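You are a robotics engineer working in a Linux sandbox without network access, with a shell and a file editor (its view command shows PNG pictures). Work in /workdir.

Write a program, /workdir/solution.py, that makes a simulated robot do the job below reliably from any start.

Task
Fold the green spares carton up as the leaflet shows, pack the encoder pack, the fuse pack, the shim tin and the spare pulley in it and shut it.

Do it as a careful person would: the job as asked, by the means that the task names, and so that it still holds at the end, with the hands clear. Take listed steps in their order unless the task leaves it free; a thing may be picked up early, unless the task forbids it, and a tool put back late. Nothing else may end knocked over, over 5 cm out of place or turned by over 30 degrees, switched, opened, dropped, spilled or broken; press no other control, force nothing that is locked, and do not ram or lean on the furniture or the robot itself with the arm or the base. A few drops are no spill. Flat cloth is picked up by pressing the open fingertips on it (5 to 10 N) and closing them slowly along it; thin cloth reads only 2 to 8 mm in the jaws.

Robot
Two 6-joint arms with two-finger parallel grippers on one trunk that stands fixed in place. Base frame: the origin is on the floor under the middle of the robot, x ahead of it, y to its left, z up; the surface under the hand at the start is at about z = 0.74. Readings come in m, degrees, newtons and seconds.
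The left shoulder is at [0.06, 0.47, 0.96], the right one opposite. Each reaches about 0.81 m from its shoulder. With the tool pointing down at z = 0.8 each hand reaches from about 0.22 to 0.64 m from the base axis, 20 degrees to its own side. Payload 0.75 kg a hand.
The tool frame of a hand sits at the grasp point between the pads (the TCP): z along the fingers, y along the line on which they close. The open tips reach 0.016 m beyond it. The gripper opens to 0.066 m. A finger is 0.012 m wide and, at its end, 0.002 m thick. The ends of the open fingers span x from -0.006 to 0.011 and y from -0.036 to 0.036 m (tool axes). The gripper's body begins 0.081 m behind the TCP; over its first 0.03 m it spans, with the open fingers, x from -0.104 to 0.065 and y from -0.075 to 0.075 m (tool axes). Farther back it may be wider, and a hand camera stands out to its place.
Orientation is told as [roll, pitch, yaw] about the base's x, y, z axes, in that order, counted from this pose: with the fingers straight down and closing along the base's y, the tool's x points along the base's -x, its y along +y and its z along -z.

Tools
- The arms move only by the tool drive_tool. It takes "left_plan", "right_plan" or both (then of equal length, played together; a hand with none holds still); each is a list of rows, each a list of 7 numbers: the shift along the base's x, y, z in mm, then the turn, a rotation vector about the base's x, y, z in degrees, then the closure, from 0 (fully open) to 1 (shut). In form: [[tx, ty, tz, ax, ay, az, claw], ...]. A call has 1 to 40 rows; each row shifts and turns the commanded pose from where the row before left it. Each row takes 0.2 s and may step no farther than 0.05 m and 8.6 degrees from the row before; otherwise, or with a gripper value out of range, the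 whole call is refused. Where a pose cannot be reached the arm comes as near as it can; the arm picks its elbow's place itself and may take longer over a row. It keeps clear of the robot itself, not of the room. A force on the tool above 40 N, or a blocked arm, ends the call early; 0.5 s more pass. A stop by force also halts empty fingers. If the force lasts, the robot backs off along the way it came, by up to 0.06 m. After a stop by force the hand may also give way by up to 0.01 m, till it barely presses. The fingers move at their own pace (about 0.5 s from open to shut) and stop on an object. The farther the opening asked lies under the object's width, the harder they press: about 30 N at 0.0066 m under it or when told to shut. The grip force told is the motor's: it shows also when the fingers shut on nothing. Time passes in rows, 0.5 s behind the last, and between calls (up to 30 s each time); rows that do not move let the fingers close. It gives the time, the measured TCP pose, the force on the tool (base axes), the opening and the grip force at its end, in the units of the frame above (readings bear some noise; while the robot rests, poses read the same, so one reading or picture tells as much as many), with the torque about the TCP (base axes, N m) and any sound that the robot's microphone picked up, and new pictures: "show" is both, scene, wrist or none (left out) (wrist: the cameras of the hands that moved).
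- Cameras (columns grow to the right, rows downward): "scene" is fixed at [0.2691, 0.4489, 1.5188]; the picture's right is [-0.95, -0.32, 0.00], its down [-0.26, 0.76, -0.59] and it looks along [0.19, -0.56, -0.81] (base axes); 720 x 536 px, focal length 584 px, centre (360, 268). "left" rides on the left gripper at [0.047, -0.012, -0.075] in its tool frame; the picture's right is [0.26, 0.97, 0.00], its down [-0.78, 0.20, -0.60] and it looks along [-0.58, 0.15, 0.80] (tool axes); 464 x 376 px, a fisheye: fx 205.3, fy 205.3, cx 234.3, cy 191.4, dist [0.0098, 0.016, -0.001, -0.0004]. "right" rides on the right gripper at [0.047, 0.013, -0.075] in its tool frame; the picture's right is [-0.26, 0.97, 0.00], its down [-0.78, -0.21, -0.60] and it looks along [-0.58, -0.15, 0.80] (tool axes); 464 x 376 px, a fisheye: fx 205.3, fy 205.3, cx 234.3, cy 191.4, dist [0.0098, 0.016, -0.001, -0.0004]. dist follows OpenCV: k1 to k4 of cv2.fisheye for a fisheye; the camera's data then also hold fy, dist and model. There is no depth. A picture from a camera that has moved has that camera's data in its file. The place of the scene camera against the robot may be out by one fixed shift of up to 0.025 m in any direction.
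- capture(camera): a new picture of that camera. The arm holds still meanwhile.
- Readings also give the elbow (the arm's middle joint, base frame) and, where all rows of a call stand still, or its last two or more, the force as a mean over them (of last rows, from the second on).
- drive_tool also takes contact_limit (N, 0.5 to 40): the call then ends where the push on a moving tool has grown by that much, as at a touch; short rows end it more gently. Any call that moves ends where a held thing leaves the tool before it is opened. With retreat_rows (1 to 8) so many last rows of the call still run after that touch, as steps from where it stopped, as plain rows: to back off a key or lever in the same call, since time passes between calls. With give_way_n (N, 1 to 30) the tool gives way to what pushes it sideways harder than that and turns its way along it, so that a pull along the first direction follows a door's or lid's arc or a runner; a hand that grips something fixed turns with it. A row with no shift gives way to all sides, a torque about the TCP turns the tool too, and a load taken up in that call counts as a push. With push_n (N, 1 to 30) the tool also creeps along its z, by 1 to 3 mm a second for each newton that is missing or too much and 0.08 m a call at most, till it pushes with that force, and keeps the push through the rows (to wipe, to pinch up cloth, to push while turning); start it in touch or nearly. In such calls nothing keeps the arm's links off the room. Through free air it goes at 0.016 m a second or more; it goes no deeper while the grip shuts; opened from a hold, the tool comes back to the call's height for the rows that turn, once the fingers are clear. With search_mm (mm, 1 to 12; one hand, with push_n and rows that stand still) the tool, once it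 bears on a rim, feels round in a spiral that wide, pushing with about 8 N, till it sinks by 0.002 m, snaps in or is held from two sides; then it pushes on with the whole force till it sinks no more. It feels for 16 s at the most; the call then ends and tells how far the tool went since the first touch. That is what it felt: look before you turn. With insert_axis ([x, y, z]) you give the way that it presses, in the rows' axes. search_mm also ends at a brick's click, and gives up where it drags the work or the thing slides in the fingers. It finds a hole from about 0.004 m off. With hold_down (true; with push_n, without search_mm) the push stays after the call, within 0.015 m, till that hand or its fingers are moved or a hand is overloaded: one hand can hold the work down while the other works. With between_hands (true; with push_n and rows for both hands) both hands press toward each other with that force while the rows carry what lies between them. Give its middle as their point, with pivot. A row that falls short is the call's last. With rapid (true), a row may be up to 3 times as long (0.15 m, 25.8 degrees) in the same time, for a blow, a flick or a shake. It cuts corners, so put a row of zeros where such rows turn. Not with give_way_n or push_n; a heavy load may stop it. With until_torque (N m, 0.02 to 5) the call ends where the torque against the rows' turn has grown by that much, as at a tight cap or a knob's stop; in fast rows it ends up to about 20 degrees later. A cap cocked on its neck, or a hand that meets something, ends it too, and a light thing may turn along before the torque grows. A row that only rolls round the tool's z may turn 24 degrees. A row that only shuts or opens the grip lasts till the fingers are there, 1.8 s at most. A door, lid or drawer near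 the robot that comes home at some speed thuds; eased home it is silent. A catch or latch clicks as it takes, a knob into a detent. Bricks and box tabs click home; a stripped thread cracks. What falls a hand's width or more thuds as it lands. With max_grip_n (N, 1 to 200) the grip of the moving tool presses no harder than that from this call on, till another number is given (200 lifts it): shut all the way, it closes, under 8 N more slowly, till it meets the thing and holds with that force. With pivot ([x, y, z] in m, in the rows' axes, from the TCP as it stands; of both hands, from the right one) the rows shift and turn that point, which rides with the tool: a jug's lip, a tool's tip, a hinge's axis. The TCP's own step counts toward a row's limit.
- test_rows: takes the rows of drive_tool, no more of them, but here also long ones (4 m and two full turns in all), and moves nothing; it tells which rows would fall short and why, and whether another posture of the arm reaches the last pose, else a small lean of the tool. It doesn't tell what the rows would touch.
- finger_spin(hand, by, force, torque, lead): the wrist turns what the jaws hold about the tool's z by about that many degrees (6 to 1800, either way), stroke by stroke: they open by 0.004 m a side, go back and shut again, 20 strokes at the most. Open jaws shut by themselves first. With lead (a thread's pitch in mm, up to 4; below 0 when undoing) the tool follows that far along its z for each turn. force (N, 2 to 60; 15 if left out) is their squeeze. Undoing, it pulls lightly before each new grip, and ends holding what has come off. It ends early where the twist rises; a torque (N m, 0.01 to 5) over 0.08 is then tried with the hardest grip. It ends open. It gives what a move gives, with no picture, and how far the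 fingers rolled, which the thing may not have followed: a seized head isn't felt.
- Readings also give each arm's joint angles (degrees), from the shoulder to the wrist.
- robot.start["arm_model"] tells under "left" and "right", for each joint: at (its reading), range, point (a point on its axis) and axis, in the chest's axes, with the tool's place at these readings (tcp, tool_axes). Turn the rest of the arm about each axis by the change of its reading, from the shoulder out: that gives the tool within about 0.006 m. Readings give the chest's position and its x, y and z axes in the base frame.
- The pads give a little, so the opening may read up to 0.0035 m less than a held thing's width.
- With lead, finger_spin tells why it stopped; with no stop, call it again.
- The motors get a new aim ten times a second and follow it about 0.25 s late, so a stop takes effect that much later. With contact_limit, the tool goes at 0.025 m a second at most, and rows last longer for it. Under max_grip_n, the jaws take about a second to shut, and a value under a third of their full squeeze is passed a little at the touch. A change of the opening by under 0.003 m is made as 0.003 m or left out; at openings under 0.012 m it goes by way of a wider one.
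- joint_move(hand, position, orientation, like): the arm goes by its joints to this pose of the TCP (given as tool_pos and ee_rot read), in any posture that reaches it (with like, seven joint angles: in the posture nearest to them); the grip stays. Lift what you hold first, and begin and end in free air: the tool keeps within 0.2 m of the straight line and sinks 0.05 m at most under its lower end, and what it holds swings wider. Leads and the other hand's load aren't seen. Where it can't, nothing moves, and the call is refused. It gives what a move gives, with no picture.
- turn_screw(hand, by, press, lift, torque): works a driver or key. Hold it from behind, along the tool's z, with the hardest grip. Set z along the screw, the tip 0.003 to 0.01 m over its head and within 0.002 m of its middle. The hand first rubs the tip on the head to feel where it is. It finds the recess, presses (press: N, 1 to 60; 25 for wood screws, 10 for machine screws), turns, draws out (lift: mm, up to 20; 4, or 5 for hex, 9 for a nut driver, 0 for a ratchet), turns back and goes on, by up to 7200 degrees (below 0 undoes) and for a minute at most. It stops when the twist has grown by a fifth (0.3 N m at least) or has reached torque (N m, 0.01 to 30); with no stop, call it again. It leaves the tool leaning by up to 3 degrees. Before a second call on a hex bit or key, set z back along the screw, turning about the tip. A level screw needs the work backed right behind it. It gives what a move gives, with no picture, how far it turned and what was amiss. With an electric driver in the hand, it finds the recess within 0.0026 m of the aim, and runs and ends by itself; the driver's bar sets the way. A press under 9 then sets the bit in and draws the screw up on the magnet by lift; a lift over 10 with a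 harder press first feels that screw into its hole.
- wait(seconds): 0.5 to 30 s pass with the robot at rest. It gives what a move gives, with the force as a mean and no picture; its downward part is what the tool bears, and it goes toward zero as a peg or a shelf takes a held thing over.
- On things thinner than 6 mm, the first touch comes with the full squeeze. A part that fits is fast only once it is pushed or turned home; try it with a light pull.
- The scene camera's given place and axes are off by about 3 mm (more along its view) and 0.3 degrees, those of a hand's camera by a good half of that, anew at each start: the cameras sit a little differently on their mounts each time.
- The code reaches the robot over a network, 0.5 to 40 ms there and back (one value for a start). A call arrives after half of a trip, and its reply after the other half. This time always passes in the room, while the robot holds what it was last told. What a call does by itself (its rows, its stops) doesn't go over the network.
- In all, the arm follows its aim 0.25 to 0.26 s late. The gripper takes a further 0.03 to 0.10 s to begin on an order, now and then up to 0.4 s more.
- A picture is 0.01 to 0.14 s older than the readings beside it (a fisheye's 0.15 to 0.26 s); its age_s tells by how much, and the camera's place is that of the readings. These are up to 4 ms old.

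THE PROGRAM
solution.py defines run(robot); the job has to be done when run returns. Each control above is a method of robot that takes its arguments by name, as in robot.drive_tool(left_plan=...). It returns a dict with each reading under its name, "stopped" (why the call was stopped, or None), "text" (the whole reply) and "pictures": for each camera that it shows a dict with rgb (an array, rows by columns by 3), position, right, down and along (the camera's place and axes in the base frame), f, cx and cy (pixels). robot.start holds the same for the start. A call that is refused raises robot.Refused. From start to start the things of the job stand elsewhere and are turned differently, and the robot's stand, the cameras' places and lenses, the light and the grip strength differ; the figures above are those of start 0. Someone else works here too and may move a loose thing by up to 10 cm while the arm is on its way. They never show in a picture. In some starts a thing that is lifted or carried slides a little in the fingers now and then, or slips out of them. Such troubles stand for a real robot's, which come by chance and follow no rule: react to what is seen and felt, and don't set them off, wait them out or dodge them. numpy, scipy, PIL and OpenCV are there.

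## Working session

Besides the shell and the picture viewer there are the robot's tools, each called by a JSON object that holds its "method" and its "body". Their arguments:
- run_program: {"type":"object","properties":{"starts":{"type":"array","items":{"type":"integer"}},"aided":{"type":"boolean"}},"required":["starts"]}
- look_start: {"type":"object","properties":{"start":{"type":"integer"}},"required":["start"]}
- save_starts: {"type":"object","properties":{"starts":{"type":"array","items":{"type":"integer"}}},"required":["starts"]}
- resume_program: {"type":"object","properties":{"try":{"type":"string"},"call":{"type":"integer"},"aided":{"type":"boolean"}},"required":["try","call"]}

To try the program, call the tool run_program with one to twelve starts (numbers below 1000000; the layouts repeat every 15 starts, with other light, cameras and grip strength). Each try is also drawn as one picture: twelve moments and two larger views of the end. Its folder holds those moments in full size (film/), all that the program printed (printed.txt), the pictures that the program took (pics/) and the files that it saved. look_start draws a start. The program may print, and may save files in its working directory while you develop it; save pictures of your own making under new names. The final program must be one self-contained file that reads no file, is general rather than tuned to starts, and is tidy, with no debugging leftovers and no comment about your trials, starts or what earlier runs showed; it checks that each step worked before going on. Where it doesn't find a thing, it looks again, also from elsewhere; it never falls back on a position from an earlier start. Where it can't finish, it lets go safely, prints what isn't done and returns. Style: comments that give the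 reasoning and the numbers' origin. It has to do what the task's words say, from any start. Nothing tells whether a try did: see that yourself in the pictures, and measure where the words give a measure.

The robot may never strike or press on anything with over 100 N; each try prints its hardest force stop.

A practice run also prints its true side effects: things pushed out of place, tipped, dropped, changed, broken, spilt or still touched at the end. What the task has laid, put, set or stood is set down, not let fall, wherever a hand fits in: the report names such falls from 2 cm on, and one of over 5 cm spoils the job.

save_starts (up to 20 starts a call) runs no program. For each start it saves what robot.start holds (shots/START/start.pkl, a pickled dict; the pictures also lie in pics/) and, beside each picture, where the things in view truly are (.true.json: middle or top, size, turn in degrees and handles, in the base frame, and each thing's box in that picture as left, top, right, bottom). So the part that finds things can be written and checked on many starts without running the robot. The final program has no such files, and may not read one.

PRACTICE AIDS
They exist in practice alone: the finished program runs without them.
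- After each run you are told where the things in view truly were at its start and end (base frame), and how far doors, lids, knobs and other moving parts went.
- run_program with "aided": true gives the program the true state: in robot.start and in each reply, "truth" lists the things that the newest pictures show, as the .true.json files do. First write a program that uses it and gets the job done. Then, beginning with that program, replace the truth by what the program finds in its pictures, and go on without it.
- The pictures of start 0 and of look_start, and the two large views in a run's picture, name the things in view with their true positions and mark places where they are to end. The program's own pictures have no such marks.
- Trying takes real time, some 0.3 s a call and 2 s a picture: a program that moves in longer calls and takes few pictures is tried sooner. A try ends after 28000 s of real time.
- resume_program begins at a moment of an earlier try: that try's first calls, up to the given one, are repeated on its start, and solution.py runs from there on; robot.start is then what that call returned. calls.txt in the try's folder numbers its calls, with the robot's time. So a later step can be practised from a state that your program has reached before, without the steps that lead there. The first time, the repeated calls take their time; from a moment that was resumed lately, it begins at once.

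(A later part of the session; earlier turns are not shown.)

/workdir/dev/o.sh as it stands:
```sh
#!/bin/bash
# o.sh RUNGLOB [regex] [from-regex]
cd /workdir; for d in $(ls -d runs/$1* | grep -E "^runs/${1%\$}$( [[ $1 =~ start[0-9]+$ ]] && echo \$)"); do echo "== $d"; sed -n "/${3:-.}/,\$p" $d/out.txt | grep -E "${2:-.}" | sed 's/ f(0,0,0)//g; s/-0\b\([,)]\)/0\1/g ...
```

{"method": "run_program", "body": {"starts": [7,11,18,19,20,21], "aided": true}}

```text
start 7: the program ran to its end; ended at 560 s after 337 calls; force stops 1, the hardest at 42 N; side effects: kit box is still touched; kit box back is still touched; picture: runs/075_start7/film.png
truly, at the start (base frame, m): green spares carton middle [0.378, 0.119, 0.741], turned -90.0 degrees; encoder pack middle [0.292, 0.309, 0.749], turned -34.0 degrees; green spares carton inside top [0.38, 0.119, 0.743], turned -90.0 degrees; fuse pack middle [0.341, -0.165, 0.749], turned 42.0 degrees; shim tin middle [0.561, -0.067, 0.749], turned 93.0 degrees; spare pulley middle [0.551, 0.32, 0.748], turned 26.0 degrees; green spares carton right side middle [0.379, 0.006, 0.741], turned to 0.0 degrees (shut 90.0, open 0.0); green spares carton right front ear middle [0.293, 0.005, 0.741], turned to -0.0 degrees (shut 90.0, open 0.0); green spares carton right back ear middle [0.461, 0.006, 0.741], turned to 0.0 degrees (shut 90.0, open 0.0); green spares carton front wall middle [0.295, 0.118, 0.741], turned to -0.0 degrees (shut 90.0, open 0.0); green spares carton left side middle [0.377, 0.232, 0.741], turned to 0.0 degrees (shut 90.0, open 0.0); yellow tray middle [0.405, 0.42, 0.752], turned -180.0 degrees; scrap tray middle [0.505, -0.22, 0.754], turned -90.0 degrees; green spares carton wall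 top middle [0.27, 0.118, 0.741], turned to -0.0 degrees (shut 90.0, open 0.0); green spares carton left back ear middle [0.46, 0.232, 0.741], turned to 0.0 degrees (shut 90.0, open 0.0); green spares carton inner wall middle [0.245, 0.118, 0.741], turned to 0.0 degrees (shut 90.0, open 0.0)
truly, at the end (base frame, m): green spares carton middle [0.395, 0.018, 0.741], turned -107.0 degrees; encoder pack middle [0.292, 0.309, 0.749], turned -34.0 degrees; green spares carton inside top [0.396, 0.018, 0.743], turned -107.0 degrees; fuse pack middle [0.34, -0.236, 0.749], turned 0.0 degrees; shim tin middle [0.606, -0.248, 0.749], turned 93.0 degrees; spare pulley middle [0.551, 0.32, 0.748], turned 26.0 degrees; green spares carton back wall middle [0.474, -0.006, 0.741], turned to -0.0 degrees (shut 90.0, open 0.0); green spares carton left back ear middle [0.499, 0.099, 0.763], turned to -42.7 degrees (shut 90.0, open 0.0); green spares carton left side middle [0.421, 0.105, 0.763], turned to 92.1 degrees (shut 90.0, open 0.0); green spares carton right side middle [0.368, -0.068, 0.763], turned to 92.1 degrees (shut 90.0, open 0.0); green spares carton lid middle [0.549, -0.029, 0.741], turned to 0.0 degrees (shut 90.0, open 0.0); green spares carton right front ear middle [0.32, -0.025, 0.762], turned to 88.5 degrees (shut 90.0, open 0.0); green spares carton right back ear middle [0.436, -0.107, 0.763], turned to -44.0 degrees (shut 90.0, open 0.0); green spares carton left front ear middle [0.357, 0.096, 0.762], turned to 88.4 degrees (shut 90.0, open 0.0); green spares carton left lid wing middle [0.582, 0.069, 0.742], turned to 1.3 degrees (shut 90.0, open 0.0); green spares carton front wall middle [0.323, 0.04, 0.758], turned to 50.0 degrees (shut 90.0, open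 0.0)
truly, parts that move: green spares carton right side turns from 90 (shut) to 0 (open) degrees: 0 at the start, 0 to 160.5 on the way, 92.1 at the end; green spares carton right front ear turns from 90 (shut) to 0 (open) degrees: -0 at the start, -78.4 to 144.2 on the way, 88.5 at the end; green spares carton right back ear turns from 90 (shut) to 0 (open) degrees: 0 at the start, -78.4 to 0.1 on the way, -44 at the end; green spares carton front wall turns from 90 (shut) to 0 (open) degrees: -0 at the start, -0 to 90.7 on the way, 50 at the end; green spares carton left side turns from 90 (shut) to 0 (open) degrees: 0 at the start, 0 to 159.7 on the way, 92.1 at the end; green spares carton wall top turns from 90 (shut) to 0 (open) degrees: -0 at the start, -6.5 to 95.2 on the way, 13.7 at the end; green spares carton left back ear turns from 90 (shut) to 0 (open) degrees: 0 at the start, -75.8 to 0.1 on the way, -42.7 at the end; green spares carton inner wall turns from 90 (shut) to 0 (open) degrees: 0 at the start, 0 to 43.3 on the way, 16.1 at the end

start 11: the program ran to its end; ended at 187 s after 121 calls; force stops 0; side effects: kit box left side is still touched; picture: runs/075_start11/film.png
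truly, at the start (base frame, m): green spares carton middle [0.357, 0.089, 0.741], turned -98.0 degrees; encoder pack middle [0.456, 0.271, 0.749], turned -116.0 degrees; green spares carton inside top [0.359, 0.088, 0.743], turned -98.0 degrees; fuse pack middle [0.31, -0.125, 0.749], turned 5.0 degrees; shim tin middle [0.336, -0.244, 0.749], turned 46.0 degrees; spare pulley middle [0.311, 0.277, 0.748], turned 69.0 degrees; green spares carton right side middle [0.341, -0.023, 0.741], turned to 0.0 degrees (shut 90.0, open 0.0); green spares carton right back ear middle [0.422, -0.035, 0.741], turned to 0.0 degrees (shut 90.0, open 0.0); green spares carton right front ear middle [0.256, -0.011, 0.741], turned to -0.0 degrees (shut 90.0, open 0.0); green spares carton left side middle [0.373, 0.201, 0.741], turned to 0.0 degrees (shut 90.0, open 0.0); green spares carton right lid wing middle [0.504, -0.037, 0.741], turned to 0.0 degrees (shut 90.0, open 0.0); green spares carton left back ear middle [0.455, 0.188, 0.741], turned to 0.0 degrees (shut 90.0, open 0.0); green spares carton left front ear middle [0.289, 0.213, 0.741], turned to -0.0 degrees (shut 90.0, open 0.0); yellow tray middle [0.405, 0.37, 0.752], turned -180.0 degrees; green spares carton back wall middle [0.439, 0.077, 0.741], turned to -0.0 degrees (shut 90.0, open 0.0); green spares carton front wall middle [0.275, 0.101, 0.741], turned to -0.0 degrees (shut 90.0, open 0.0)
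truly, at the end (base frame, m): green spares carton middle [0.403, 0.004, 0.742], turned -90.0 degrees; encoder pack middle [0.456, 0.271, 0.749], turned -116.0 degrees; green spares carton inside top [0.405, 0.004, 0.743], turned -90.0 degrees; fuse pack middle [0.403, -0.26, 0.749], turned 1.0 degrees; shim tin middle [0.336, -0.244, 0.749], turned 46.0 degrees; spare pulley middle [0.311, 0.277, 0.748], turned 69.0 degrees; green spares carton left side middle [0.402, 0.117, 0.741], turned to 0.2 degrees (shut 90.0, open 0.0); green spares carton left back ear middle [0.485, 0.117, 0.742], turned to 0.4 degrees (shut 90.0, open 0.0); green spares carton left front ear middle [0.317, 0.116, 0.742], turned to 0.1 degrees (shut 90.0, open 0.0); green spares carton right side middle [0.404, -0.11, 0.742], turned to 0.2 degrees (shut 90.0, open 0.0); green spares carton front wall middle [0.32, 0.003, 0.742], turned to 0.3 degrees (shut 90.0, open 0.0); green spares carton back wall middle [0.486, 0.004, 0.742], turned to 0.0 degrees (shut 90.0, open 0.0); green spares carton right front ear middle [0.319, -0.11, 0.742], turned to -0.2 degrees (shut 90.0, open 0.0); green spares carton wall top middle [0.295, 0.003, 0.742], turned to -0.0 degrees (shut 90.0, open 0.0); green spares carton right back ear middle [0.487, -0.109, 0.742], turned to -0.2 degrees (shut 90.0, open 0.0); green spares carton left lid wing middle [0.566, 0.108, 0.742], turned to 1.2 degrees (shut 90.0, open 0.0)
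truly, parts that move: green spares carton right side turns from 90 (shut) to 0 (open) degrees: 0 at the start, 0 to 1.3 on the way, 0.2 at the end; green spares carton right back ear turns from 90 (shut) to 0 (open) degrees: 0 at the start, -0.2 to 0 on the way, -0.2 at the end; green spares carton right front ear turns from 90 (shut) to 0 (open) degrees: -0 at the start, -0.2 to -0 on the way, -0.2 at the end; green spares carton left side turns from 90 (shut) to 0 (open) degrees: 0 at the start, 0 to 0.2 on the way, 0.2 at the end; green spares carton right lid wing turns from 90 (shut) to 0 (open) degrees: 0 at the start, 0 to 0 on the way, -0 at the end; green spares carton left back ear turns from 90 (shut) to 0 (open) degrees: 0 at the start, 0 to 0.4 on the way, 0.4 at the end; green spares carton left front ear turns from 90 (shut) to 0 (open) degrees: -0 at the start, -0 to 0.1 on the way, 0.1 at the end; green spares carton back wall turns from 90 (shut) to 0 (open) degrees: -0 at the start, -0 to -0 on the way, 0 at the end

start 18: the program ran to its end; ended at 1046 s after 592 calls; force stops 0; side effects: none; picture: runs/075_start18/film.png
truly, at the start (base frame, m): green spares carton middle [0.353, 0.015, 0.741], turned -92.0 degrees; encoder pack middle [0.292, 0.222, 0.749], turned 142.0 degrees; green spares carton inside top [0.355, 0.015, 0.743], turned -92.0 degrees; fuse pack middle [0.49, -0.204, 0.749], turned 100.0 degrees; shim tin middle [0.343, -0.16, 0.749], turned -18.0 degrees; spare pulley middle [0.528, 0.197, 0.748], turned -132.0 degrees; green spares carton right side middle [0.349, -0.098, 0.741], turned to 0.0 degrees (shut 90.0, open 0.0); green spares carton right front ear middle [0.263, -0.094, 0.741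], turned to -0.0 degrees (shut 90.0, open 0.0); green spares carton right back ear middle [0.431, -0.101, 0.741], turned to 0.0 degrees (shut 90.0, open 0.0); green spares carton front wall middle [0.27, 0.018, 0.741], turned to -0.0 degrees (shut 90.0, open 0.0); green spares carton wall top middle [0.245, 0.019, 0.741], turned to -0.0 degrees (shut 90.0, open 0.0); green spares carton left side middle [0.358, 0.128, 0.741], turned to 0.0 degrees (shut 90.0, open 0.0); green spares carton left front ear middle [0.272, 0.131, 0.741], turned to -0.0 degrees (shut 90.0, open 0.0); green spares carton back wall middle [0.436, 0.012, 0.741], turned to -0.0 degrees (shut 90.0, open 0.0); green spares carton inner wall middle [0.221, 0.02, 0.741], turned to -0.0 degrees (shut 90.0, open 0.0); green spares carton right lid wing middle [0.513, -0.094, 0.741], turned to 0.0 degrees (shut 90.0, open 0.0)
truly, at the end (base frame, m): green spares carton inside top [0.387, -0.021, 0.743], turned -1.0 degrees; green spares carton wall top middle [0.386, -0.081, 0.785], turned to 81.1 degrees (shut 90.0, open 0.0); green spares carton front wall middle [0.386, -0.084, 0.763], turned to 89.4 degrees (shut 90.0, open 0.0); yellow tray middle [0.405, 0.32, 0.752], turned -180.0 degrees; green spares carton inner wall middle [0.386, -0.077, 0.764], turned to 97.8 degrees (shut 90.0, open 0.0); green spares carton lid flap middle [0.386, -0.073, 0.767], turned to 86.5 degrees (shut 90.0, open 0.0); green spares carton back wall middle [0.388, 0.04, 0.763], turned to 87.1 degrees (shut 90.0, open 0.0); scrap tray middle [0.505, -0.32, 0.754], turned -90.0 degrees; green spares carton lid middle [0.387, -0.015, 0.784], turned to 92.9 degrees (shut 90.0, open 0.0); green spares carton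 right side middle [0.478, -0.024, 0.763], turned to 91.7 degrees (shut 90.0, open 0.0); green spares carton left lid wing middle [0.302, -0.016, 0.769], turned to 96.0 degrees (shut 90.0, open 0.0); green spares carton left side middle [0.296, -0.021, 0.763], turned to 91.7 degrees (shut 90.0, open 0.0); green wheel middle [0.455, -0.48, 0.901], turned -90.0 degrees; roller spacer middle [0.455, -0.48, 0.92], turned -90.0 degrees; roller bearing middle [0.455, -0.48, 0.937], turned -90.0 degrees; roller thumb nut middle [0.455, -0.48, 0.95], turned -90.0 degrees
truly, parts that move: green spares carton right side turns from 90 (shut) to 0 (open) degrees: 0 at the start, -0.1 to 160.8 on the way, 91.7 at the end; green spares carton right front ear turns from 90 (shut) to 0 (open) degrees: -0 at the start, -78.9 to 138.5 on the way, 89.6 at the end; green spares carton right back ear turns from 90 (shut) to 0 (open) degrees: 0 at the start, -78.9 to 155.7 on the way, 89.4 at the end; green spares carton front wall turns from 90 (shut) to 0 (open) degrees: -0 at the start, -0 to 90.7 on the way, 89.4 at the end; green spares carton wall top turns from 90 (shut) to 0 (open) degrees: -0 at the start, -0 to 95.1 on the way, 81.1 at the end; green spares carton left side turns from 90 (shut) to 0 (open) degrees: 0 at the start, 0 to 160.6 on the way, 91.7 at the end; green spares carton left front ear turns from 90 (shut) to 0 (open) degrees: -0 at the start, -78.7 to 139.7 on the way, 89.6 at the end; green spares carton back wall turns from 90 (shut) to 0 (open) degrees: -0 at the start, -0.2 to 90.6 on the way, 87.1 at the end

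start 19: the program ran to its end; ended at 1079 s after 611 calls; force stops 0; side effects: none; picture: runs/075_start19/film.png
truly, at the start (base frame, m): green spares carton middle [0.369, 0.091, 0.741], turned -120.0 degrees; encoder pack middle [0.635, 0.189, 0.749], turned -83.0 degrees; green spares carton inside top [0.37, 0.09, 0.743], turned -120.0 degrees; fuse pack middle [0.323, -0.188, 0.749], turned 45.0 degrees; shim tin middle [0.294, -0.06, 0.749], turned 4.0 degrees; spare pulley middle [0.293, 0.294, 0.748], turned -43.0 degrees; green spares carton left front ear middle [0.352, 0.232, 0.741], turned to -0.0 degrees (shut 90.0, open 0.0); green spares carton left side middle [0.426, 0.189, 0.741], turned to 0.0 degrees (shut 90.0, open 0.0); green spares carton front wall middle [0.297, 0.133, 0.741], turned to -0.0 degrees (shut 90.0, open 0.0); green spares carton wall top middle [0.275, 0.146, 0.741], turned to -0.0 degrees (shut 90.0, open 0.0); green spares carton inner wall middle [0.254, 0.158, 0.741], turned to 0.0 degrees (shut 90.0, open 0.0); green spares carton left back ear middle [0.497, 0.147, 0.741], turned to 0.0 degrees (shut 90.0, open 0.0); green spares carton back wall middle [0.441, 0.049, 0.741], turned to -0.0 degrees (shut 90.0, open 0.0); green spares carton right back ear middle [0.383, -0.048, 0.741], turned to 0.0 degrees (shut 90.0, open 0.0); green spares carton right side middle [0.312, -0.006, 0.741], turned to 0.0 degrees (shut 90.0, open 0.0); green spares carton right lid wing middle [0.459, -0.08, 0.741], turned to 0.0 degrees (shut 90.0, open 0.0)
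truly, at the end (base frame, m): green spares carton inside top [0.392, -0.03, 0.743], turned -3.0 degrees; green spares carton wall top middle [0.388, -0.09, 0.785], turned to 82.8 degrees (shut 90.0, open 0.0); green spares carton front wall middle [0.388, -0.093, 0.763], turned to 89.4 degrees (shut 90.0, open 0.0); green spares carton inner wall middle [0.389, -0.087, 0.764], turned to 97.2 degrees (shut 90.0, open 0.0); green spares carton lid flap middle [0.389, -0.082, 0.767], turned to 85.5 degrees (shut 90.0, open 0.0); scrap tray middle [0.505, -0.22, 0.754], turned -90.0 degrees; green spares carton lid middle [0.392, -0.025, 0.784], turned to 92.9 degrees (shut 90.0, open 0.0); green wheel middle [0.455, -0.38, 0.901], turned -90.0 degrees; roller spacer middle [0.455, -0.38, 0.92], turned -90.0 degrees; roller spacer middle [0.455, -0.38, 0.882], turned -90.0 degrees; roller bearing middle [0.455, -0.38, 0.937], turned -90.0 degrees; orange wheel middle [0.455, -0.38, 0.863], turned -90.0 degrees; roller spacer middle [0.455, -0.38, 0.845], turned -90.0 degrees; green wheel middle [0.455, -0.38, 0.826], turned -90.0 degrees; green spares carton right side middle [0.483, -0.037, 0.763], turned to 91.6 degrees (shut 90.0, open 0.0); roller spacer middle [0.455, -0.38, 0.807], turned -90.0 degrees
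truly, parts that move: green spares carton left front ear turns from 90 (shut) to 0 (open) degrees: -0 at the start, -78.8 to 136.9 on the way, 89.6 at the end; green spares carton left side turns from 90 (shut) to 0 (open) degrees: 0 at the start, 0 to 160.7 on the way, 91.2 at the end; green spares carton front wall turns from 90 (shut) to 0 (open) degrees: -0 at the start, -0 to 90.7 on the way, 89.4 at the end; green spares carton wall top turns from 90 (shut) to 0 (open) degrees: -0 at the start, -0 to 98.1 on the way, 82.8 at the end; green spares carton inner wall turns from 90 (shut) to 0 (open) degrees: 0 at the start, 0 to 110.1 on the way, 97.2 at the end; green spares carton left back ear turns from 90 (shut) to 0 (open) degrees: 0 at the start, -78.8 to 158.5 on the way, 89.9 at the end; green spares carton back wall turns from 90 (shut) to 0 (open) degrees: -0 at the start, -0.3 to 90.6 on the way, 87.1 at the end; green spares carton right back ear turns from 90 (shut) to 0 (open) degrees: 0 at the start, -78.4 to 158.8 on the way, 90.1 at the end

start 20: the program ran to its end; ended at 281 s after 179 calls; force stops 0; side effects: kit box left side is still touched; picture: runs/075_start20/film.png
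truly, at the start (base frame, m): green spares carton middle [0.387, 0.055, 0.741], turned -110.0 degrees; encoder pack middle [0.444, 0.228, 0.749], turned -24.0 degrees; green spares carton inside top [0.389, 0.055, 0.743], turned -110.0 degrees; fuse pack middle [0.524, -0.185, 0.749], turned 56.0 degrees; shim tin middle [0.347, -0.206, 0.749], turned -114.0 degrees; spare pulley middle [0.584, 0.209, 0.748], turned -45.0 degrees; green spares carton left front ear middle [0.345, 0.19, 0.741], turned to -0.0 degrees (shut 90.0, open 0.0); green spares carton left side middle [0.425, 0.162, 0.741], turned to 0.0 degrees (shut 90.0, open 0.0); green spares carton right side middle [0.349, -0.051, 0.741], turned to 0.0 degrees (shut 90.0, open 0.0); green spares carton right back ear middle [0.427, -0.079, 0.741], turned to 0.0 degrees (shut 90.0, open 0.0); green spares carton right front ear middle [0.269, -0.023, 0.741], turned to -0.0 degrees (shut 90.0, open 0.0); green spares carton front wall middle [0.309, 0.083, 0.741], turned to -0.0 degrees (shut 90.0, open 0.0); green spares carton left back ear middle [0.503, 0.134, 0.741], turned to 0.0 degrees (shut 90.0, open 0.0); green spares carton wall top middle [0.285, 0.092, 0.741], turned to -0.0 degrees (shut 90.0, open 0.0); yellow tray middle [0.405, 0.32, 0.752], turned -180.0 degrees; green spares carton inner wall middle [0.262, 0.1, 0.741], turned to 0.0 degrees (shut 90.0, open 0.0)
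truly, at the end (base frame, m): green spares carton middle [0.398, 0.005, 0.742], turned -92.0 degrees; encoder pack middle [0.565, 0.294, 0.749], turned 0.0 degrees; green spares carton inside top [0.4, 0.005, 0.743], turned -92.0 degrees; fuse pack middle [0.388, -0.277, 0.749], turned 1.0 degrees; shim tin middle [0.298, -0.252, 0.749], turned -113.0 degrees; spare pulley middle [0.617, 0.353, 0.748], turned -45.0 degrees; green spares carton left side middle [0.403, 0.118, 0.741], turned to 0.1 degrees (shut 90.0, open 0.0); green spares carton left back ear middle [0.485, 0.115, 0.742], turned to 0.1 degrees (shut 90.0, open 0.0); green spares carton left front ear middle [0.317, 0.122, 0.742], turned to 0.1 degrees (shut 90.0, open 0.0); green spares carton right side middle [0.393, -0.108, 0.742], turned to 0.6 degrees (shut 90.0, open 0.0); green spares carton back wall middle [0.481, 0.002, 0.742], turned to 0.0 degrees (shut 90.0, open 0.0); green spares carton front wall middle [0.315, 0.009, 0.742], turned to 0.4 degrees (shut 90.0, open 0.0); green spares carton wall top middle [0.29, 0.01, 0.742], turned to -0.0 degrees (shut 90.0, open 0.0); green spares carton right front ear middle [0.308, -0.104, 0.742], turned to 0.1 degrees (shut 90.0, open 0.0); green spares carton left lid wing middle [0.566, 0.101, 0.742], turned to 1.4 degrees (shut 90.0, open 0.0); green spares carton right back ear middle [0.476, -0.111, 0.742], turned to -0.0 degrees (shut 90.0, open 0.0)
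truly, parts that move: green spares carton left front ear turns from 90 (shut) to 0 (open) degrees: -0 at the start, -0 to 0.1 on the way, 0.1 at the end; green spares carton left side turns from 90 (shut) to 0 (open) degrees: 0 at the start, 0 to 5.4 on the way, 0.1 at the end; green spares carton right side turns from 90 (shut) to 0 (open) degrees: 0 at the start, 0 to 0.7 on the way, 0.6 at the end; green spares carton right back ear turns from 90 (shut) to 0 (open) degrees: 0 at the start, -0.2 to 0 on the way, -0 at the end; green spares carton right front ear turns from 90 (shut) to 0 (open) degrees: -0 at the start, -0.3 to 0.1 on the way, 0.1 at the end; green spares carton front wall turns from 90 (shut) to 0 (open) degrees: -0 at the start, -0 to 0.4 on the way, 0.4 at the end; green spares carton left back ear turns from 90 (shut) to 0 (open) degrees: 0 at the start, 0 to 0.1 on the way, 0.1 at the end; green spares carton wall top turns from 90 (shut) to 0 (open) degrees: -0 at the start, -0 to -0 on the way, -0 at the end

start 21: the program ran to its end; ended at 1087 s after 613 calls; force stops 0; side effects: none; picture: runs/075_start21/film.png
truly, at the start (base frame, m): green spares carton middle [0.389, 0.121, 0.741], turned -88.0 degrees; encoder pack middle [0.413, 0.32, 0.749], turned -14.0 degrees; green spares carton inside top [0.391, 0.121, 0.743], turned -88.0 degrees; fuse pack middle [0.472, -0.077, 0.749], turned 106.0 degrees; shim tin middle [0.308, -0.143, 0.749], turned 119.0 degrees; spare pulley middle [0.489, 0.302, 0.748], turned 88.0 degrees; green spares carton right front ear middle [0.307, 0.005, 0.741], turned to -0.0 degrees (shut 90.0, open 0.0); yellow tray middle [0.405, 0.42, 0.752], turned -180.0 degrees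; green spares carton right side middle [0.392, 0.008, 0.741], turned to 0.0 degrees (shut 90.0, open 0.0); green spares carton left back ear middle [0.468, 0.236, 0.741], turned to 0.0 degrees (shut 90.0, open 0.0); green spares carton left side middle [0.386, 0.234, 0.741], turned to 0.0 degrees (shut 90.0, open 0.0); green spares carton right back ear middle [0.475, 0.01, 0.741], turned to 0.0 degrees (shut 90.0, open 0.0); green spares carton left lid wing middle [0.55, 0.228, 0.741], turned to 0.0 degrees (shut 90.0, open 0.0); green spares carton front wall middle [0.306, 0.118, 0.741], turned to -0.0 degrees (shut 90.0, open 0.0); green spares carton wall top middle [0.281, 0.117, 0.741], turned to -0.0 degrees (shut 90.0, open 0.0); green spares carton inner wall middle [0.256, 0.117, 0.741], turned to 0.0 degrees (shut 90.0, open 0.0)
truly, at the end (base frame, m): green spares carton inside top [0.387, -0.02, 0.743], turned 3.0 degrees; green spares carton wall top middle [0.39, -0.08, 0.785], turned to 84.0 degrees (shut 90.0, open 0.0); green spares carton front wall middle [0.39, -0.083, 0.763], turned to 89.3 degrees (shut 90.0, open 0.0); green spares carton inner wall middle [0.39, -0.076, 0.764], turned to 95.0 degrees (shut 90.0, open 0.0); green spares carton lid flap middle [0.39, -0.072, 0.766], turned to 85.8 degrees (shut 90.0, open 0.0); scrap tray middle [0.505, -0.22, 0.754], turned -90.0 degrees; green wheel middle [0.455, -0.38, 0.901], turned -90.0 degrees; roller spacer middle [0.455, -0.38, 0.92], turned -90.0 degrees; roller spacer middle [0.455, -0.38, 0.882], turned -90.0 degrees; roller bearing middle [0.455, -0.38, 0.937], turned -90.0 degrees; orange wheel middle [0.455, -0.38, 0.863], turned -90.0 degrees; roller thumb nut middle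 [0.455, -0.38, 0.95], turned -90.0 degrees; green spares carton lid middle [0.387, -0.014, 0.784], turned to 93.7 degrees (shut 90.0, open 0.0); roller spacer middle [0.455, -0.38, 0.845], turned -90.0 degrees; green wheel middle [0.455, -0.38, 0.826], turned -90.0 degrees; roller spacer middle [0.455, -0.38, 0.807], turned -90.0 degrees
truly, parts that move: green spares carton right front ear turns from 90 (shut) to 0 (open) degrees: -0 at the start, -77.1 to 139.9 on the way, 89.6 at the end; green spares carton right side turns from 90 (shut) to 0 (open) degrees: 0 at the start, 0 to 160.2 on the way, 91.7 at the end; green spares carton left back ear turns from 90 (shut) to 0 (open) degrees: 0 at the start, -78.2 to 157.7 on the way, 89.4 at the end; green spares carton left side turns from 90 (shut) to 0 (open) degrees: 0 at the start, 0 to 160.5 on the way, 91.4 at the end; green spares carton right back ear turns from 90 (shut) to 0 (open) degrees: 0 at the start, -77.1 to 159.7 on the way, 89.4 at the end; green spares carton left lid wing turns from 90 (shut) to 0 (open) degrees: 0 at the start, 0 to 169.9 on the way, 94.9 at the end; green spares carton front wall turns from 90 (shut) to 0 (open) degrees: -0 at the start, -0 to 90.7 on the way, 89.3 at the end; green spares carton wall top turns from 90 (shut) to 0 (open) degrees: -0 at the start, -0 to 99 on the way, 84 at the end
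```

```bash
cd /workdir; W=170 dev/o.sh 075 "Again|FAIL|CRASH|END|packed|end\+30|STOP"; grep -h "fold_flap.*moved\|>> .*fold_flap" runs/075_start11/out.txt | cut -c1-170
```

```text
== runs/075_start11
Again Trying to fold the right side up: the fingertip has slipped over the edge fold_side:1456 prise_up:1440
Again Trying to fold the right side up: the fingertip has slipped over the edge fold_side:1456 prise_up:1440
Again Trying to fold the right side up: the fingertip has slipped over the edge fold_side:1456 prise_up:1440
Again Trying to fold the right side up: the fingertip has slipped over the edge fold_side:1456 prise_up:1440
FAIL gave up: fold the right side up 2301
END t=187 calls=121 pics=26 real=190 cpu=12 from 21:38:20
== runs/075_start18
packed {'enc': '(-5,49,0)', 'fus': '(21,-49,2)', 'shi': '(34,3,0)', 'spa': '(-18,-7,0)'}
   >> #85 end+30 true (387,-22,89) est None  lbe=89 rbe=89 wt=81 iw=98 bw=87 l=93 llw=96 rlw=100 lf=86
END t=1046 calls=592 pics=86 real=1056 cpu=30 from 21:38:08
== runs/075_start19
[436] roll_inner_wall:1614 R(-44,55,7) e(0.0,0.0,0.0) F(1,-1,1) w38/2 L(61,-22,6) e(0.0,0.0,0.0) F(-2,-2,3) w66/0 STOP stopped in row 1 (right hand): the held thing left 
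packed {'enc': '(-9,49,179)', 'fus': '(29,-49,0)', 'shi': '(36,1,0)', 'spa': '(-21,-7,1)'}
   >> #89 end+30 true (392,-32,87) est None  lbe=90 rbe=90 wt=83 iw=97 bw=87 l=93 llw=91 rlw=101 lf=86
END t=1079 calls=611 pics=90 real=1091 cpu=30 from 21:38:08
== runs/075_start20
Again Trying to fold the right side up: the fingertip has slipped over the edge fold_side:1456 prise_up:1440
Again Trying to fold the right side up: the fingertip has slipped over the edge fold_side:1456 prise_up:1440
Again Trying to fold the right side up: the right side has not stayed up fold_side:1479
Again Trying to fold the right side up: the fingertip has slipped over the edge fold_side:1456 prise_up:1440
FAIL gave up: fold the right side up 2301
END t=281 calls=179 pics=33 real=275 cpu=15 from 21:38:08
== runs/075_start21
Again Trying to fold the right back ear in: the right back ear stands at 85 degrees only fold_back_ear:1681 check_fold:1389
packed {'enc': '(-10,49,-1)', 'fus': '(26,-47,1)', 'shi': '(36,3,-1)', 'spa': '(-16,-7,-3)'}
   >> #91 end+30 true (387,-21,93) est None  lbe=89 rbe=89 wt=84 iw=95 bw=87 l=94 llw=95 rlw=96 lf=86
END t=1087 calls=613 pics=92 real=1122 cpu=33 from 21:38:08
== runs/075_start7
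[411] press_tabs_home:1625 L(-28,-72,89) e(0.0,0.0,0.0) F(-3,-11,12) w5/19 STOP stopped in row 3 (left hand): the force on the tool passed its limit at 42 N (the readings
Again Trying to roll the inner wall in and lock it: stopped in row 3 (left hand): the force on the tool passed its limit at 42 N (the readings are from after the stop); t
Again Trying to roll the inner wall in and lock it: the right arm cannot reach lock_front:1641 roll_inner_wall:1607 approach:992
Again Trying to roll the inner wall in and lock it: the right arm cannot reach lock_front:1641 roll_inner_wall:1607 approach:992
Again Trying to roll the inner wall in and lock it: the right arm cannot reach lock_front:1641 roll_inner_wall:1607 approach:992
FAIL gave up: roll the inner wall in and lock it 2301
END t=560 calls=337 pics=74 real=585 cpu=42 from 21:38:19
```

```bash
cd /workdir; for s in 11 20; do echo == $s; grep -E "prise_up|Again" runs/075_start$s/out.txt | cut -c1-150 | head -44; done
```

```text
== 11
[69] prise_up:1420 R(-1,146,23) e(-1.2,-0.3,0.8) f(0,0,0) F(-5,4,3) w66/0 
   >> #9 prise_up:1420 r m0.85 fix(-2.6,-1.6,1.5,1.8,2.5,1.8) true (396,2,0) est (0.5,-6.3,-0.6)  
[72] prise_up:1422 R(2,146,24) e(1.8,-0.3,2.4) f(0,0,0) F(-6,7,2) w66/0 
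   >> #10 prise_up:1422 r m0.90 fix(-0.7,-14.9,0.5,-2.7,2.2,-0.9) true (396,2,0) est (0.4,-5.6,-0.3)  
[73] prise_up:1424 R(-0,141,8) e(-0.1,-2.2,1.4) f(0,0,0) F(-7,7,2) w66/0 
[74] prise_up:1424 R(-1,142,8) e(-0.7,-1.6,0.7) f(0,0,0) F(5,-6,-1) w66/0 
[75] prise_up:1425 R(1,141,6) e(0.8,2.2,6.5) f(0,0,-1) F(-12,14,16) w64/0 
[76] prise_up:1437 R(-3,123,6) e(-2.7,-11.8,6.0) f(1,-9,-3) F(-3,10,8) w66/0 
[81] prise_up:1438 R(-15,91,106) e(-15.3,-17.7,-1.6) f(1,-8,-3) F(-1,1,-4) w66/0 
Again Trying to fold the right side up: the fingertip has slipped over the edge fold_side:1456 prise_up:1440
[105] prise_up:1420 R(2,147,24) e(1.9,1.2,1.5) f(0,0,0) F(-5,3,4) w66/0 
   >> #14 prise_up:1420 r m0.83 fix(-2.8,-2.2,2.5,1.7,2.7,1.4) true (398,0,0) est (0.8,-6.6,-0.7)  
[107] prise_up:1422 R(-1,145,24) e(-0.9,-1.4,1.9) f(0,0,0) F(-6,7,2) w66/0 
   >> #15 prise_up:1422 r m0.89 fix(-0.7,-15.4,1.1,-2.8,2.4,-1.2) true (398,0,0) est (0.8,-5.9,-0.5)  
[108] prise_up:1424 R(-2,144,8) e(-2.5,0.4,0.9) f(0,0,0) F(-5,7,3) w66/0 
[110] prise_up:1424 R(0,142,8) e(0.3,-1.2,0.7) f(0,0,0) F(-7,8,3) w66/0 
[111] prise_up:1425 R(3,139,6) e(3.2,1.2,7.1) f(0,0,-1) F(-12,16,18) w64/0 
[112] prise_up:1437 R(4,133,6) e(4.1,-2.4,5.6) f(1,-9,-3) F(-8,19,14) w66/0 
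[116] prise_up:1438 R(-15,90,107) e(-15.2,-19.0,-0.7) f(1,-8,-3) F(-1,1,-4) w66/0 
Again Trying to fold the right side up: the fingertip has slipped over the edge fold_side:1456 prise_up:1440
[141] prise_up:1420 R(-0,146,22) e(-0.4,0.2,0.1) f(0,0,0) F(-6,4,4) w66/0 
   >> #19 prise_up:1420 r m0.83 fix(-2.8,-2.9,3.2,1.7,2.8,1.3) true (400,1,0) est (1.5,-7.1,-0.9)  
[143] prise_up:1422 R(0,145,23) e(0.3,-1.0,1.3) f(0,0,0) F(-5,6,2) w66/0 
   >> #20 prise_up:1422 r m0.90 fix(-0.2,-15.8,1.0,-2.8,2.3,-1.4) true (399,1,0) est (2.4,-6.5,-0.7)  
[144] prise_up:1424 R(-1,143,8) e(-0.7,-0.2,1.5) f(0,0,0) F(-6,7,2) w66/0 
[146] prise_up:1425 R(2,141,6) e(1.9,2.3,6.9) f(0,0,-1) F(-12,17,17) w64/0 
[147] prise_up:1437 R(2,132,5) e(2.5,-3.4,5.4) f(1,-9,-3) F(-6,16,12) w66/0 
[151] prise_up:1438 R(-15,91,108) e(-15.3,-18.0,0.4) f(1,-8,-3) F(-2,2,-4) w66/0 
Again Trying to fold the right side up: the fingertip has slipped over the edge fold_side:1456 prise_up:1440
[175] prise_up:1420 R(2,147,23) e(1.9,0.6,1.5) f(0,0,0) F(-5,3,3) w66/0 
   >> #24 prise_up:1420 r m0.83 fix(-3.4,-2.9,3.1,1.7,2.8,1.2) true (403,3,0) est (1.4,-6.5,-1.0)  
[178] prise_up:1422 R(-1,145,24) e(-0.7,-1.1,2.4) f(0,0,0) F(-6,7,2) w66/0 
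   >> #25 prise_up:1422 r m0.90 fix(-0.9,-15.3,1.5,-2.8,2.4,-1.6) true (403,3,0) est (1.4,-6.0,-0.8)  
[179] prise_up:1424 R(-1,141,9) e(-1.0,-2.4,1.9) f(0,0,0) F(-6,8,4) w66/0 
[180] prise_up:1424 R(-1,142,7) e(-0.7,-1.4,0.3) f(0,0,0) F(-1,0,1) w66/0 
[181] prise_up:1425 R(1,141,6) e(1.3,2.5,7.2) f(0,0,-1) F(-12,15,17) w64/0 
[182] prise_up:1437 R(3,134,6) e(2.6,-1.7,5.9) f(1,-9,-3) F(-8,19,12) w66/0 
[187] prise_up:1438 R(-17,87,107) e(-17.0,-21.4,-1.1) f(1,-8,-3) F(-3,3,-3) w66/0 
Again Trying to fold the right side up: the fingertip has slipped over the edge fold_side:1456 prise_up:1440
== 20
[146] prise_up:1420 R(-0,146,22) e(-0.4,0.3,-0.4) f(0,0,0) F(-4,4,4) w66/0 
   >> #15 prise_up:1420 r m0.86 fix(-2.8,-2.3,-0.7,0.5,-1.5,3.8) true (397,5,-2) est (0.1,-6.6,-0.5)  
[148] prise_up:1422 R(0,144,25) e(0.0,-2.3,2.9) f(0,0,0) F(-6,8,2) w66/0 
   >> #16 prise_up:1422 r m0.90 fix(-1.2,-10.0,-0.2,-2.2,0.4,3.2) true (397,5,-2) est (-0.0,-6.2,-0.6)  
[150] prise_up:1424 R(-1,142,7) e(-0.6,-1.4,0.2) f(0,0,0) F(-6,7,3) w66/0 
[151] prise_up:1425 R(3,139,2) e(3.4,1.1,3.3) f(0,0,-1) F(-7,12,9) w65/0 
[152] prise_up:1437 R(2,133,2) e(2.1,-2.6,2.3) f(1,-9,-3) F(-4,15,6) w66/0 
[156] prise_up:1438 R(-14,92,112) e(-14.0,-16.3,4.0) f(1,-8,-3) F(-2,3,-3) w66/0 
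Again Trying to fold the right side up: the fingertip has slipped over the edge fold_side:1456 prise_up:1440
[182] prise_up:1420 R(-1,146,24) e(-1.0,0.4,1.9) f(0,0,0) F(-4,3,3) w66/0 
   >> #20 prise_up:1420 r m0.80 fix(-2.1,-3.6,-7.2,2.5,-1.4,3.6) true (398,6,-2) est (0.0,-5.8,-0.8) tilt 2 
[184] prise_up:1422 R(0,145,24) e(0.1,-0.7,1.7) f(0,0,0) F(-6,7,1) w66/0 
   >> #21 prise_up:1422 r m0.89 fix(-2.7,-10.6,-5.9,0.2,0.9,2.9) true (398,6,-2) est (0.0,-5.4,-0.7) tilt 2 
[186] prise_up:1424 R(1,143,9) e(0.6,-0.4,2.2) f(0,0,0) F(-5,6,3) w66/0 
[187] prise_up:1424 R(1,143,7) e(0.8,-0.7,0.1) f(0,0,0) F(-6,7,2) w66/0 
[188] prise_up:1425 R(-0,139,-2) e(-0.0,0.3,-1.1) f(0,0,-1) F(-6,9,2) w66/0 
[189] prise_up:1437 R(-15,114,2) e(-14.9,-20.9,1.8) f(1,-9,-3) F(-5,7,1) w66/0 
[193] prise_up:1438 R(-14,90,111) e(-14.2,-18.5,3.4) f(1,-8,-3) F(-7,10,-0) w66/0 
Again Trying to fold the right side up: the fingertip has slipped over the edge fold_side:1456 prise_up:1440
Again Trying to fold the right side up: the right side has not stayed up fold_side:1479
[270] prise_up:1420 R(-0,146,22) e(-0.4,-0.5,-0.3) f(0,0,0) F(-5,4,5) w66/0 
   >> #31 prise_up:1420 r m0.79 fix(-2.5,-3.4,-8.2,2.6,-1.6,3.5) true (398,5,-2) est (0.8,-5.0,-0.9) tilt 2 
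[273] prise_up:1422 R(-2,145,24) e(-1.6,-1.2,1.5) f(0,0,0) F(-6,8,2) w66/0 
   >> #32 prise_up:1422 r m0.90 fix(-3.4,-10.5,-5.1,0.0,0.8,2.9) true (398,5,-2) est (0.9,-4.6,-0.9) tilt 2 
[274] prise_up:1424 R(0,142,8) e(0.2,-0.8,0.9) f(0,0,0) F(-5,7,2) w66/0 
[276] prise_up:1425 R(1,141,-1) e(1.0,2.4,0.1) f(0,0,-1) F(-7,9,2) w66/0 
[277] prise_up:1437 R(-14,116,4) e(-14.1,-19.4,4.1) f(1,-9,-3) F(-5,8,2) w66/0 
[281] prise_up:1438 R(-15,92,110) e(-15.1,-16.9,1.9) f(1,-8,-3) F(-8,10,-0) w66/0 
Again Trying to fold the right side up: the fingertip has slipped over the edge fold_side:1456 prise_up:1440
```

```bash
cd /workdir; sed -n '/MARK front/,$p' runs/075_start7/out.txt | cut -c1-230 | head -62
```

```text
MARK front call 204 t 354.7
[357] let_go:1325 L(59,-23,10) e(-1.3,-0.9,-4.3) f(0,0,0) F(7,5,-7) w66/0 
[358] let_go:1326 L(60,-32,89) e(-0.2,0.2,-1.1) f(0,0,0) F(6,4,-5) w66/0 
[362] work_from:1340 R(23,225,150) e(-0.0,-1.1,-0.0) f(0,0,0) F(-6,4,-0) w66/0 L(-10,-173,151) e(-0.2,-0.4,1.3) f(0,0,0) F(9,4,-3) w66/0 
[364] square_sides:1571 R(-3,124,34) e(-2.8,-1.3,-2.1) f(0,0,0) F(1,-0,2) w66/0 
   >> #36 square_sides:1571 r m0.95 fix(1.7,-1.3,3.2,1.2,-0.8,0.0) true (393,50,-5) est (-3.0,-1.5,0.4)  ls=85 rs=86 lfe=83 rfe=84~79 lbe=-43 rbe=-44 fw=51
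[366] square_sides:1571 L(-1,-127,35) e(-1.3,-0.9,-1.3) f(0,0,0) F(1,-0,3) w66/0 
   >> #37 square_sides:1571 l m0.94 fix(-7.1,1.2,-3.0,1.3,-1.7,-0.8) true (393,50,-5) est (-2.7,-1.6,0.2)  ls=85 rs=86 lfe=83 rfe=84 lbe=-43 rbe=-44 fw=51
[367] square_sides:1572 R(-0,107,31) e(-0.5,-0.1,-0.6) f(0,0,0) F(-5,6,4) w66/0 L(1,-107,32) e(0.6,0.3,0.2) f(0,0,0) F(-4,-2,2) w66/0 
[370] square_sides:1573 R(3,92,33) e(3.4,3.8,-1.3) f(0,-3,-0) F(-6,14,6) w66/0 L(3,-93,34) e(3.0,-4.9,-0.5) f(0,3,-0) F(-7,-11,5) w66/0 
[372] square_sides:1574 R(0,109,29) e(0.5,-0.5,-1.6) f(0,0,0) F(6,-7,-6) w66/0 L(0,-109,30) e(0.0,-0.1,-0.4) f(0,0,0) F(7,4,-5) w66/0 
[373] square_sides:1575 R(-0,121,77) e(-0.0,0.5,-0.8) f(0,0,0) F(6,-6,-5) w66/0 L(0,-120,78) e(0.4,0.5,0.3) f(0,0,0) F(7,3,-7) w66/0 
[377] hold:1311 L(61,-25,36) e(1.2,-0.0,1.2) f(0,0,0) F(-7,-4,3) w66/0 
   >> #38 hold:1311 l m0.81 fix(-3.9,-1.1,-1.3,0.4,-2.1,-1.0) true (396,49,-5) est (-1.6,-0.0,-0.1)  ls=92 rs=92 lfe=88~84 rfe=88 lbe=-43 rbe=-44 fw=50
[378] hold:1316 L(60,-23,37) e(0.3,-0.5,-0.3) f(0,0,0) F(6,3,-1) w66/0 
[379] press_down:1291 L(59,-26,12) e(-1.4,-0.6,-0.4) f(0,0,0) F(-2,-1,4) w66/0 
[380] press_down:1292 L(59,-25,6) e(-1.0,-0.4,3.2) f(0,0,-6) F(-10,-8,16) w66/0 
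[381] press_down:1296 L(59,-25,6) e(-0.1,-0.1,0.2) f(0,0,-15) F(10,7,12) w66/0 
[385] roll_inner_wall:1607 R(-149,55,82) e(0.8,-1.0,0.2) f(0,0,0) F(-3,11,2) w24/0 
   >> #39 roll_inner_wall:1607 r m0.85 fix(-0.5,-0.0,1.2,0.7,0.8,0.5) true (397,48,-5) est (1.4,-0.5,0.1)  ls=92 rs=92 lfe=88~84 rfe=88 lbe=-43 rbe=-44 fw=50
[387] roll_inner_wall:1608 R(-148,55,53) e(1.4,-0.6,1.1) f(0,0,0) F(1,-1,3) w24/0 
[388] roll_inner_wall:1610 R(-97,57,80) e(2.9,0.9,0.5) f(2,0,0) F(-6,10,0) w24/0 
[390] roll_inner_wall:1612 R(-97,57,80) e(5.3,1.5,-0.5) f(3,0,0) F(-1,1,1) w56/0 L(55,-27,6) e(-0.3,-0.7,0.2) f(-1,0,-15) F(9,5,13) w66/0 
[390] roll_inner_wall:1612 R(-83,58,82) e(6.7,2.6,0.3) f(4,0,-0) F(-9,11,-0) w56/0 L(55,-27,6) e(-0.4,-0.8,0.2) f(-2,0,-15) F(10,6,13) w65/0 
[391] roll_inner_wall:1612 R(-72,58,77) e(2.5,2.6,-0.7) f(4,0,-2) F(-8,13,2) w56/0 L(55,-27,6) e(-0.4,-0.8,0.2) f(-1,1,-15) F(5,2,14) w65/0 
[392] roll_inner_wall:1612 R(-63,58,69) e(0.8,2.3,-1.2) f(2,-1,-4) F(-7,12,5) w56/0 L(55,-27,6) e(-0.4,-0.9,0.2) f(0,1,-15) F(-2,0,13) w65/0 
[393] roll_inner_wall:1612 R(-56,58,56) e(0.1,2.0,-3.0) f(1,-2,-5) F(-6,13,5) w56/0 L(55,-27,6) e(-0.4,-0.9,0.2) f(1,2,-15) F(-3,-1,14) w65/0 
[394] roll_inner_wall:1612 R(-55,57,46) e(-2.0,1.2,-1.6) f(-0,-2,-5) F(-5,13,8) w56/0 L(55,-27,6) e(-0.3,-0.9,0.2) f(2,3,-15) F(3,0,13) w66/0 
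[394] roll_inner_wall:1612 R(-56,54,37) e(-2.3,-1.1,-1.4) f(-1,-3,-7) F(-3,11,7) w56/0 L(55,-27,6) e(-0.3,-0.9,0.2) f(3,4,-15) F(-1,-2,13) w66/0 
[395] roll_inner_wall:1612 R(-60,53,29) e(-4.5,-2.5,-2.3) f(-2,-2,-6) F(2,-3,6) w56/1 L(55,-27,6) e(-0.2,-0.8,0.2) f(4,4,-15) F(-7,-5,14) w66/0 
[396] roll_inner_wall:1614 R(-47,57,29) e(8.2,1.8,1.8) f(2,0,-2) F(-4,8,4) w46/0 L(55,-27,6) e(-0.1,-0.8,0.2) f(2,3,-15) F(1,-1,14) w66/0 
[397] roll_inner_wall:1614 R(-45,57,24) e(3.3,1.7,0.5) f(2,0,-3) F(-7,11,5) w38/1 L(55,-27,6) e(-0.1,-0.8,0.2) f(2,3,-15) F(2,-0,14) w66/0 
[398] roll_inner_wall:1614 R(-45,56,19) e(-0.8,0.2,0.1) f(2,0,-3) F(-8,10,7) w37/2 L(55,-27,6) e(-0.1,-0.8,0.2) f(2,3,-15) F(1,-1,14) w66/0 
[400] roll_inner_wall:1614 R(-46,57,10) e(-2.4,1.3,-4.1) f(2,0,-3) F(-1,-4,3) w39/1 L(55,-27,6) e(-0.0,-0.8,0.2) f(3,3,-15) F(-2,-3,12) w66/0 
[401] roll_inner_wall:1614 R(-46,54,9) e(-2.1,-1.4,0.3) f(2,0,2) F(-6,6,2) w39/2 L(55,-27,6) e(0.1,-0.9,0.2) f(3,4,-15) F(-1,-2,13) w66/0 
[402] roll_inner_wall:1614 R(-47,52,8) e(-1.7,-3.8,2.0) f(2,0,2) F(-1,-3,4) w35/2 L(55,-27,6) e(0.3,-1.2,0.1) f(3,4,-15) F(-1,-0,12) w66/0 
[403] pinch:918 R(-59,51,22) e(1.4,-5.2,17.3) f(0,0,4) F(2,-3,10) w9/25 
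[405] let_go:1325 L(56,-30,12) e(-0.6,-1.5,-3.4) f(0,0,0) F(5,3,-7) w66/0 
[407] let_go:1326 L(57,-37,88) e(0.4,1.0,-1.5) f(0,0,0) F(7,5,-4) w66/0 
[410] press_tabs_home:1624 L(-57,-59,80) e(-0.8,0.5,-0.5) f(0,0,0) F(6,6,-4) w66/0 !!NEAR {'hands': 7}
   >> #40 press_tabs_home:1624 l m0.76 fix(-1.9,-2.4,-2.3,0.4,3.7,-0.9) true (402,48,-5) est (-5.3,3.0,-0.6) tilt 7 ls=92 rs=88 lfe=90 rfe=90 lbe=-43 rbe=-44 fw=90 wt=-1~75 iw=25~105
[411] press_tabs_home:1625 L(-28,-72,89) e(0.0,0.0,0.0) f(0,0,0) F(-3,-11,12) w5/19 STOP stopped in row 3 (left hand): the force on the tool passed its limit at 42 N (the readings are from after the stop); the commanded pose is no
Again Trying to roll the inner wall in and lock it: stopped in row 3 (left hand): the force on the tool passed its limit at 42 N (the readings are from after the stop); the commanded pose is now the measured one lock_front:1652 pr
[412] clear_hands:2107 R(-46,60,24) e(0.5,-0.1,-0.2) f(0,0,0) F(3,-5,6) w5/25 L(-27,-68,90) e(0.8,4.4,1.1) f(0,0,0) F(7,-2,8) w0/16 
[420] clear_hands:2114 R(-51,59,87) e(-4.5,-2.3,-7.2) f(0,0,0) F(1,-1,-6) w19/2 
[422] clear_hands:2114 L(-47,-75,147) e(-10.8,11.8,-5.2) f(0,0,0) F(5,4,-4) w0/16 
[427] survey:1078 L(337,180,236) e(-13.0,-10.4,-4.3) f(0,0,0) F(2,-1,-4) w66/0 R(345,-186,238) e(-4.6,3.8,-2.0) f(0,0,0) F(8,6,1) w66/0 
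[432] survey:1078 L(468,108,239) e(-2.4,-2.5,-1.5) f(0,0,0) F(-10,11,-5) w66/0 R(468,-109,239) e(-2.5,0.7,-1.1) f(0,0,0) F(-11,-10,-6) w66/0 
[436] survey:1078 L(328,287,239) e(-1.7,-3.3,-0.6) f(0,0,0) F(6,-5,-0) w66/0 R(329,-289,240) e(-0.7,0.6,0.5) f(0,0,0) F(7,4,1) w66/0 
[440] survey:1078 L(478,251,238) e(-2.2,1.4,-2.3) f(0,0,0) F(-8,4,-1) w66/0 R(479,-249,238) e(-1.4,0.6,-2.4) f(0,0,0) F(-8,-5,-1) w66/0 
[444] work_from:1340 R(62,188,148) e(-0.3,-0.3,-2.1) f(0,0,0) F(2,-1,3) w66/0 L(-46,-196,148) e(0.4,0.5,-2.1) f(0,0,0) F(-0,-0,3) w66/0 
[446] square_sides:1571 R(-1,126,34) e(-1.3,0.0,-2.3) f(0,0,0) F(1,-0,3) w66/0 
   >> #49 square_sides:1571 r m0.94 fix(2.4,-1.0,1.8,1.1,-0.8,-0.2) true (386,19,-16) est (-2.4,0.1,0.0)  ls=92 rs=87 lfe=88 rfe=85 lbe=-43 rbe=-44 fw=50 wt=14 iw=16~29
[448] square_sides:1571 L(-4,-126,33) e(-4.4,0.1,-3.4) f(0,0,0) F(-5,-2,4) w66/0 
   >> #50 square_sides:1571 l m0.93 fix(-4.7,0.6,-4.3,0.7,-1.9,-0.6) true (386,19,-16) est (-2.2,-0.0,-0.1)  ls=92 rs=87 lfe=88 rfe=85 lbe=-43 rbe=-44 fw=50 wt=14 iw=16~28
[449] square_sides:1572 R(-1,108,30) e(-0.9,0.3,-1.1) f(0,0,0) F(-3,6,4) w66/0 L(2,-107,31) e(2.4,0.8,0.0) f(0,0,0) F(-7,-2,3) w66/0 
[450] square_sides:1572 L(1,-108,30) e(0.8,-0.4,-1.4) f(0,0,0) F(10,3,-5) w66/0 
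[453] square_sides:1573 R(3,92,33) e(2.8,3.2,-0.9) f(0,-3,-0) F(-3,13,6) w66/0 L(2,-94,34) e(2.1,-5.3,-0.4) f(0,3,-0) F(-7,-8,3) w66/0 
[455] square_sides:1574 R(0,109,29) e(0.2,0.1,-1.4) f(0,0,0) F(4,-7,-4) w66/0 L(-1,-109,30) e(-0.8,0.2,-0.9) f(0,0,0) F(10,2,-6) w66/0 
[456] square_sides:1575 R(-1,121,77) e(-0.7,-0.0,-0.5) f(0,0,0) F(5,-7,-5) w66/0 L(-0,-121,77) e(-0.2,-0.7,-0.6) f(0,0,0) F(8,2,-5) w66/0 
[460] hold:1311 L(59,-25,35) e(-0.7,0.3,0.3) f(0,0,0) F(-10,-4,3) w66/0 
   >> #51 hold:1311 l m0.78 fix(-4.1,-0.9,-1.8,0.1,-2.0,-0.7) true (388,20,-17) est (-1.3,-0.1,0.5)  ls=92 rs=92 lfe=88 rfe=88 lbe=-43 rbe=-44 fw=50 wt=14~10 iw=16~28
```

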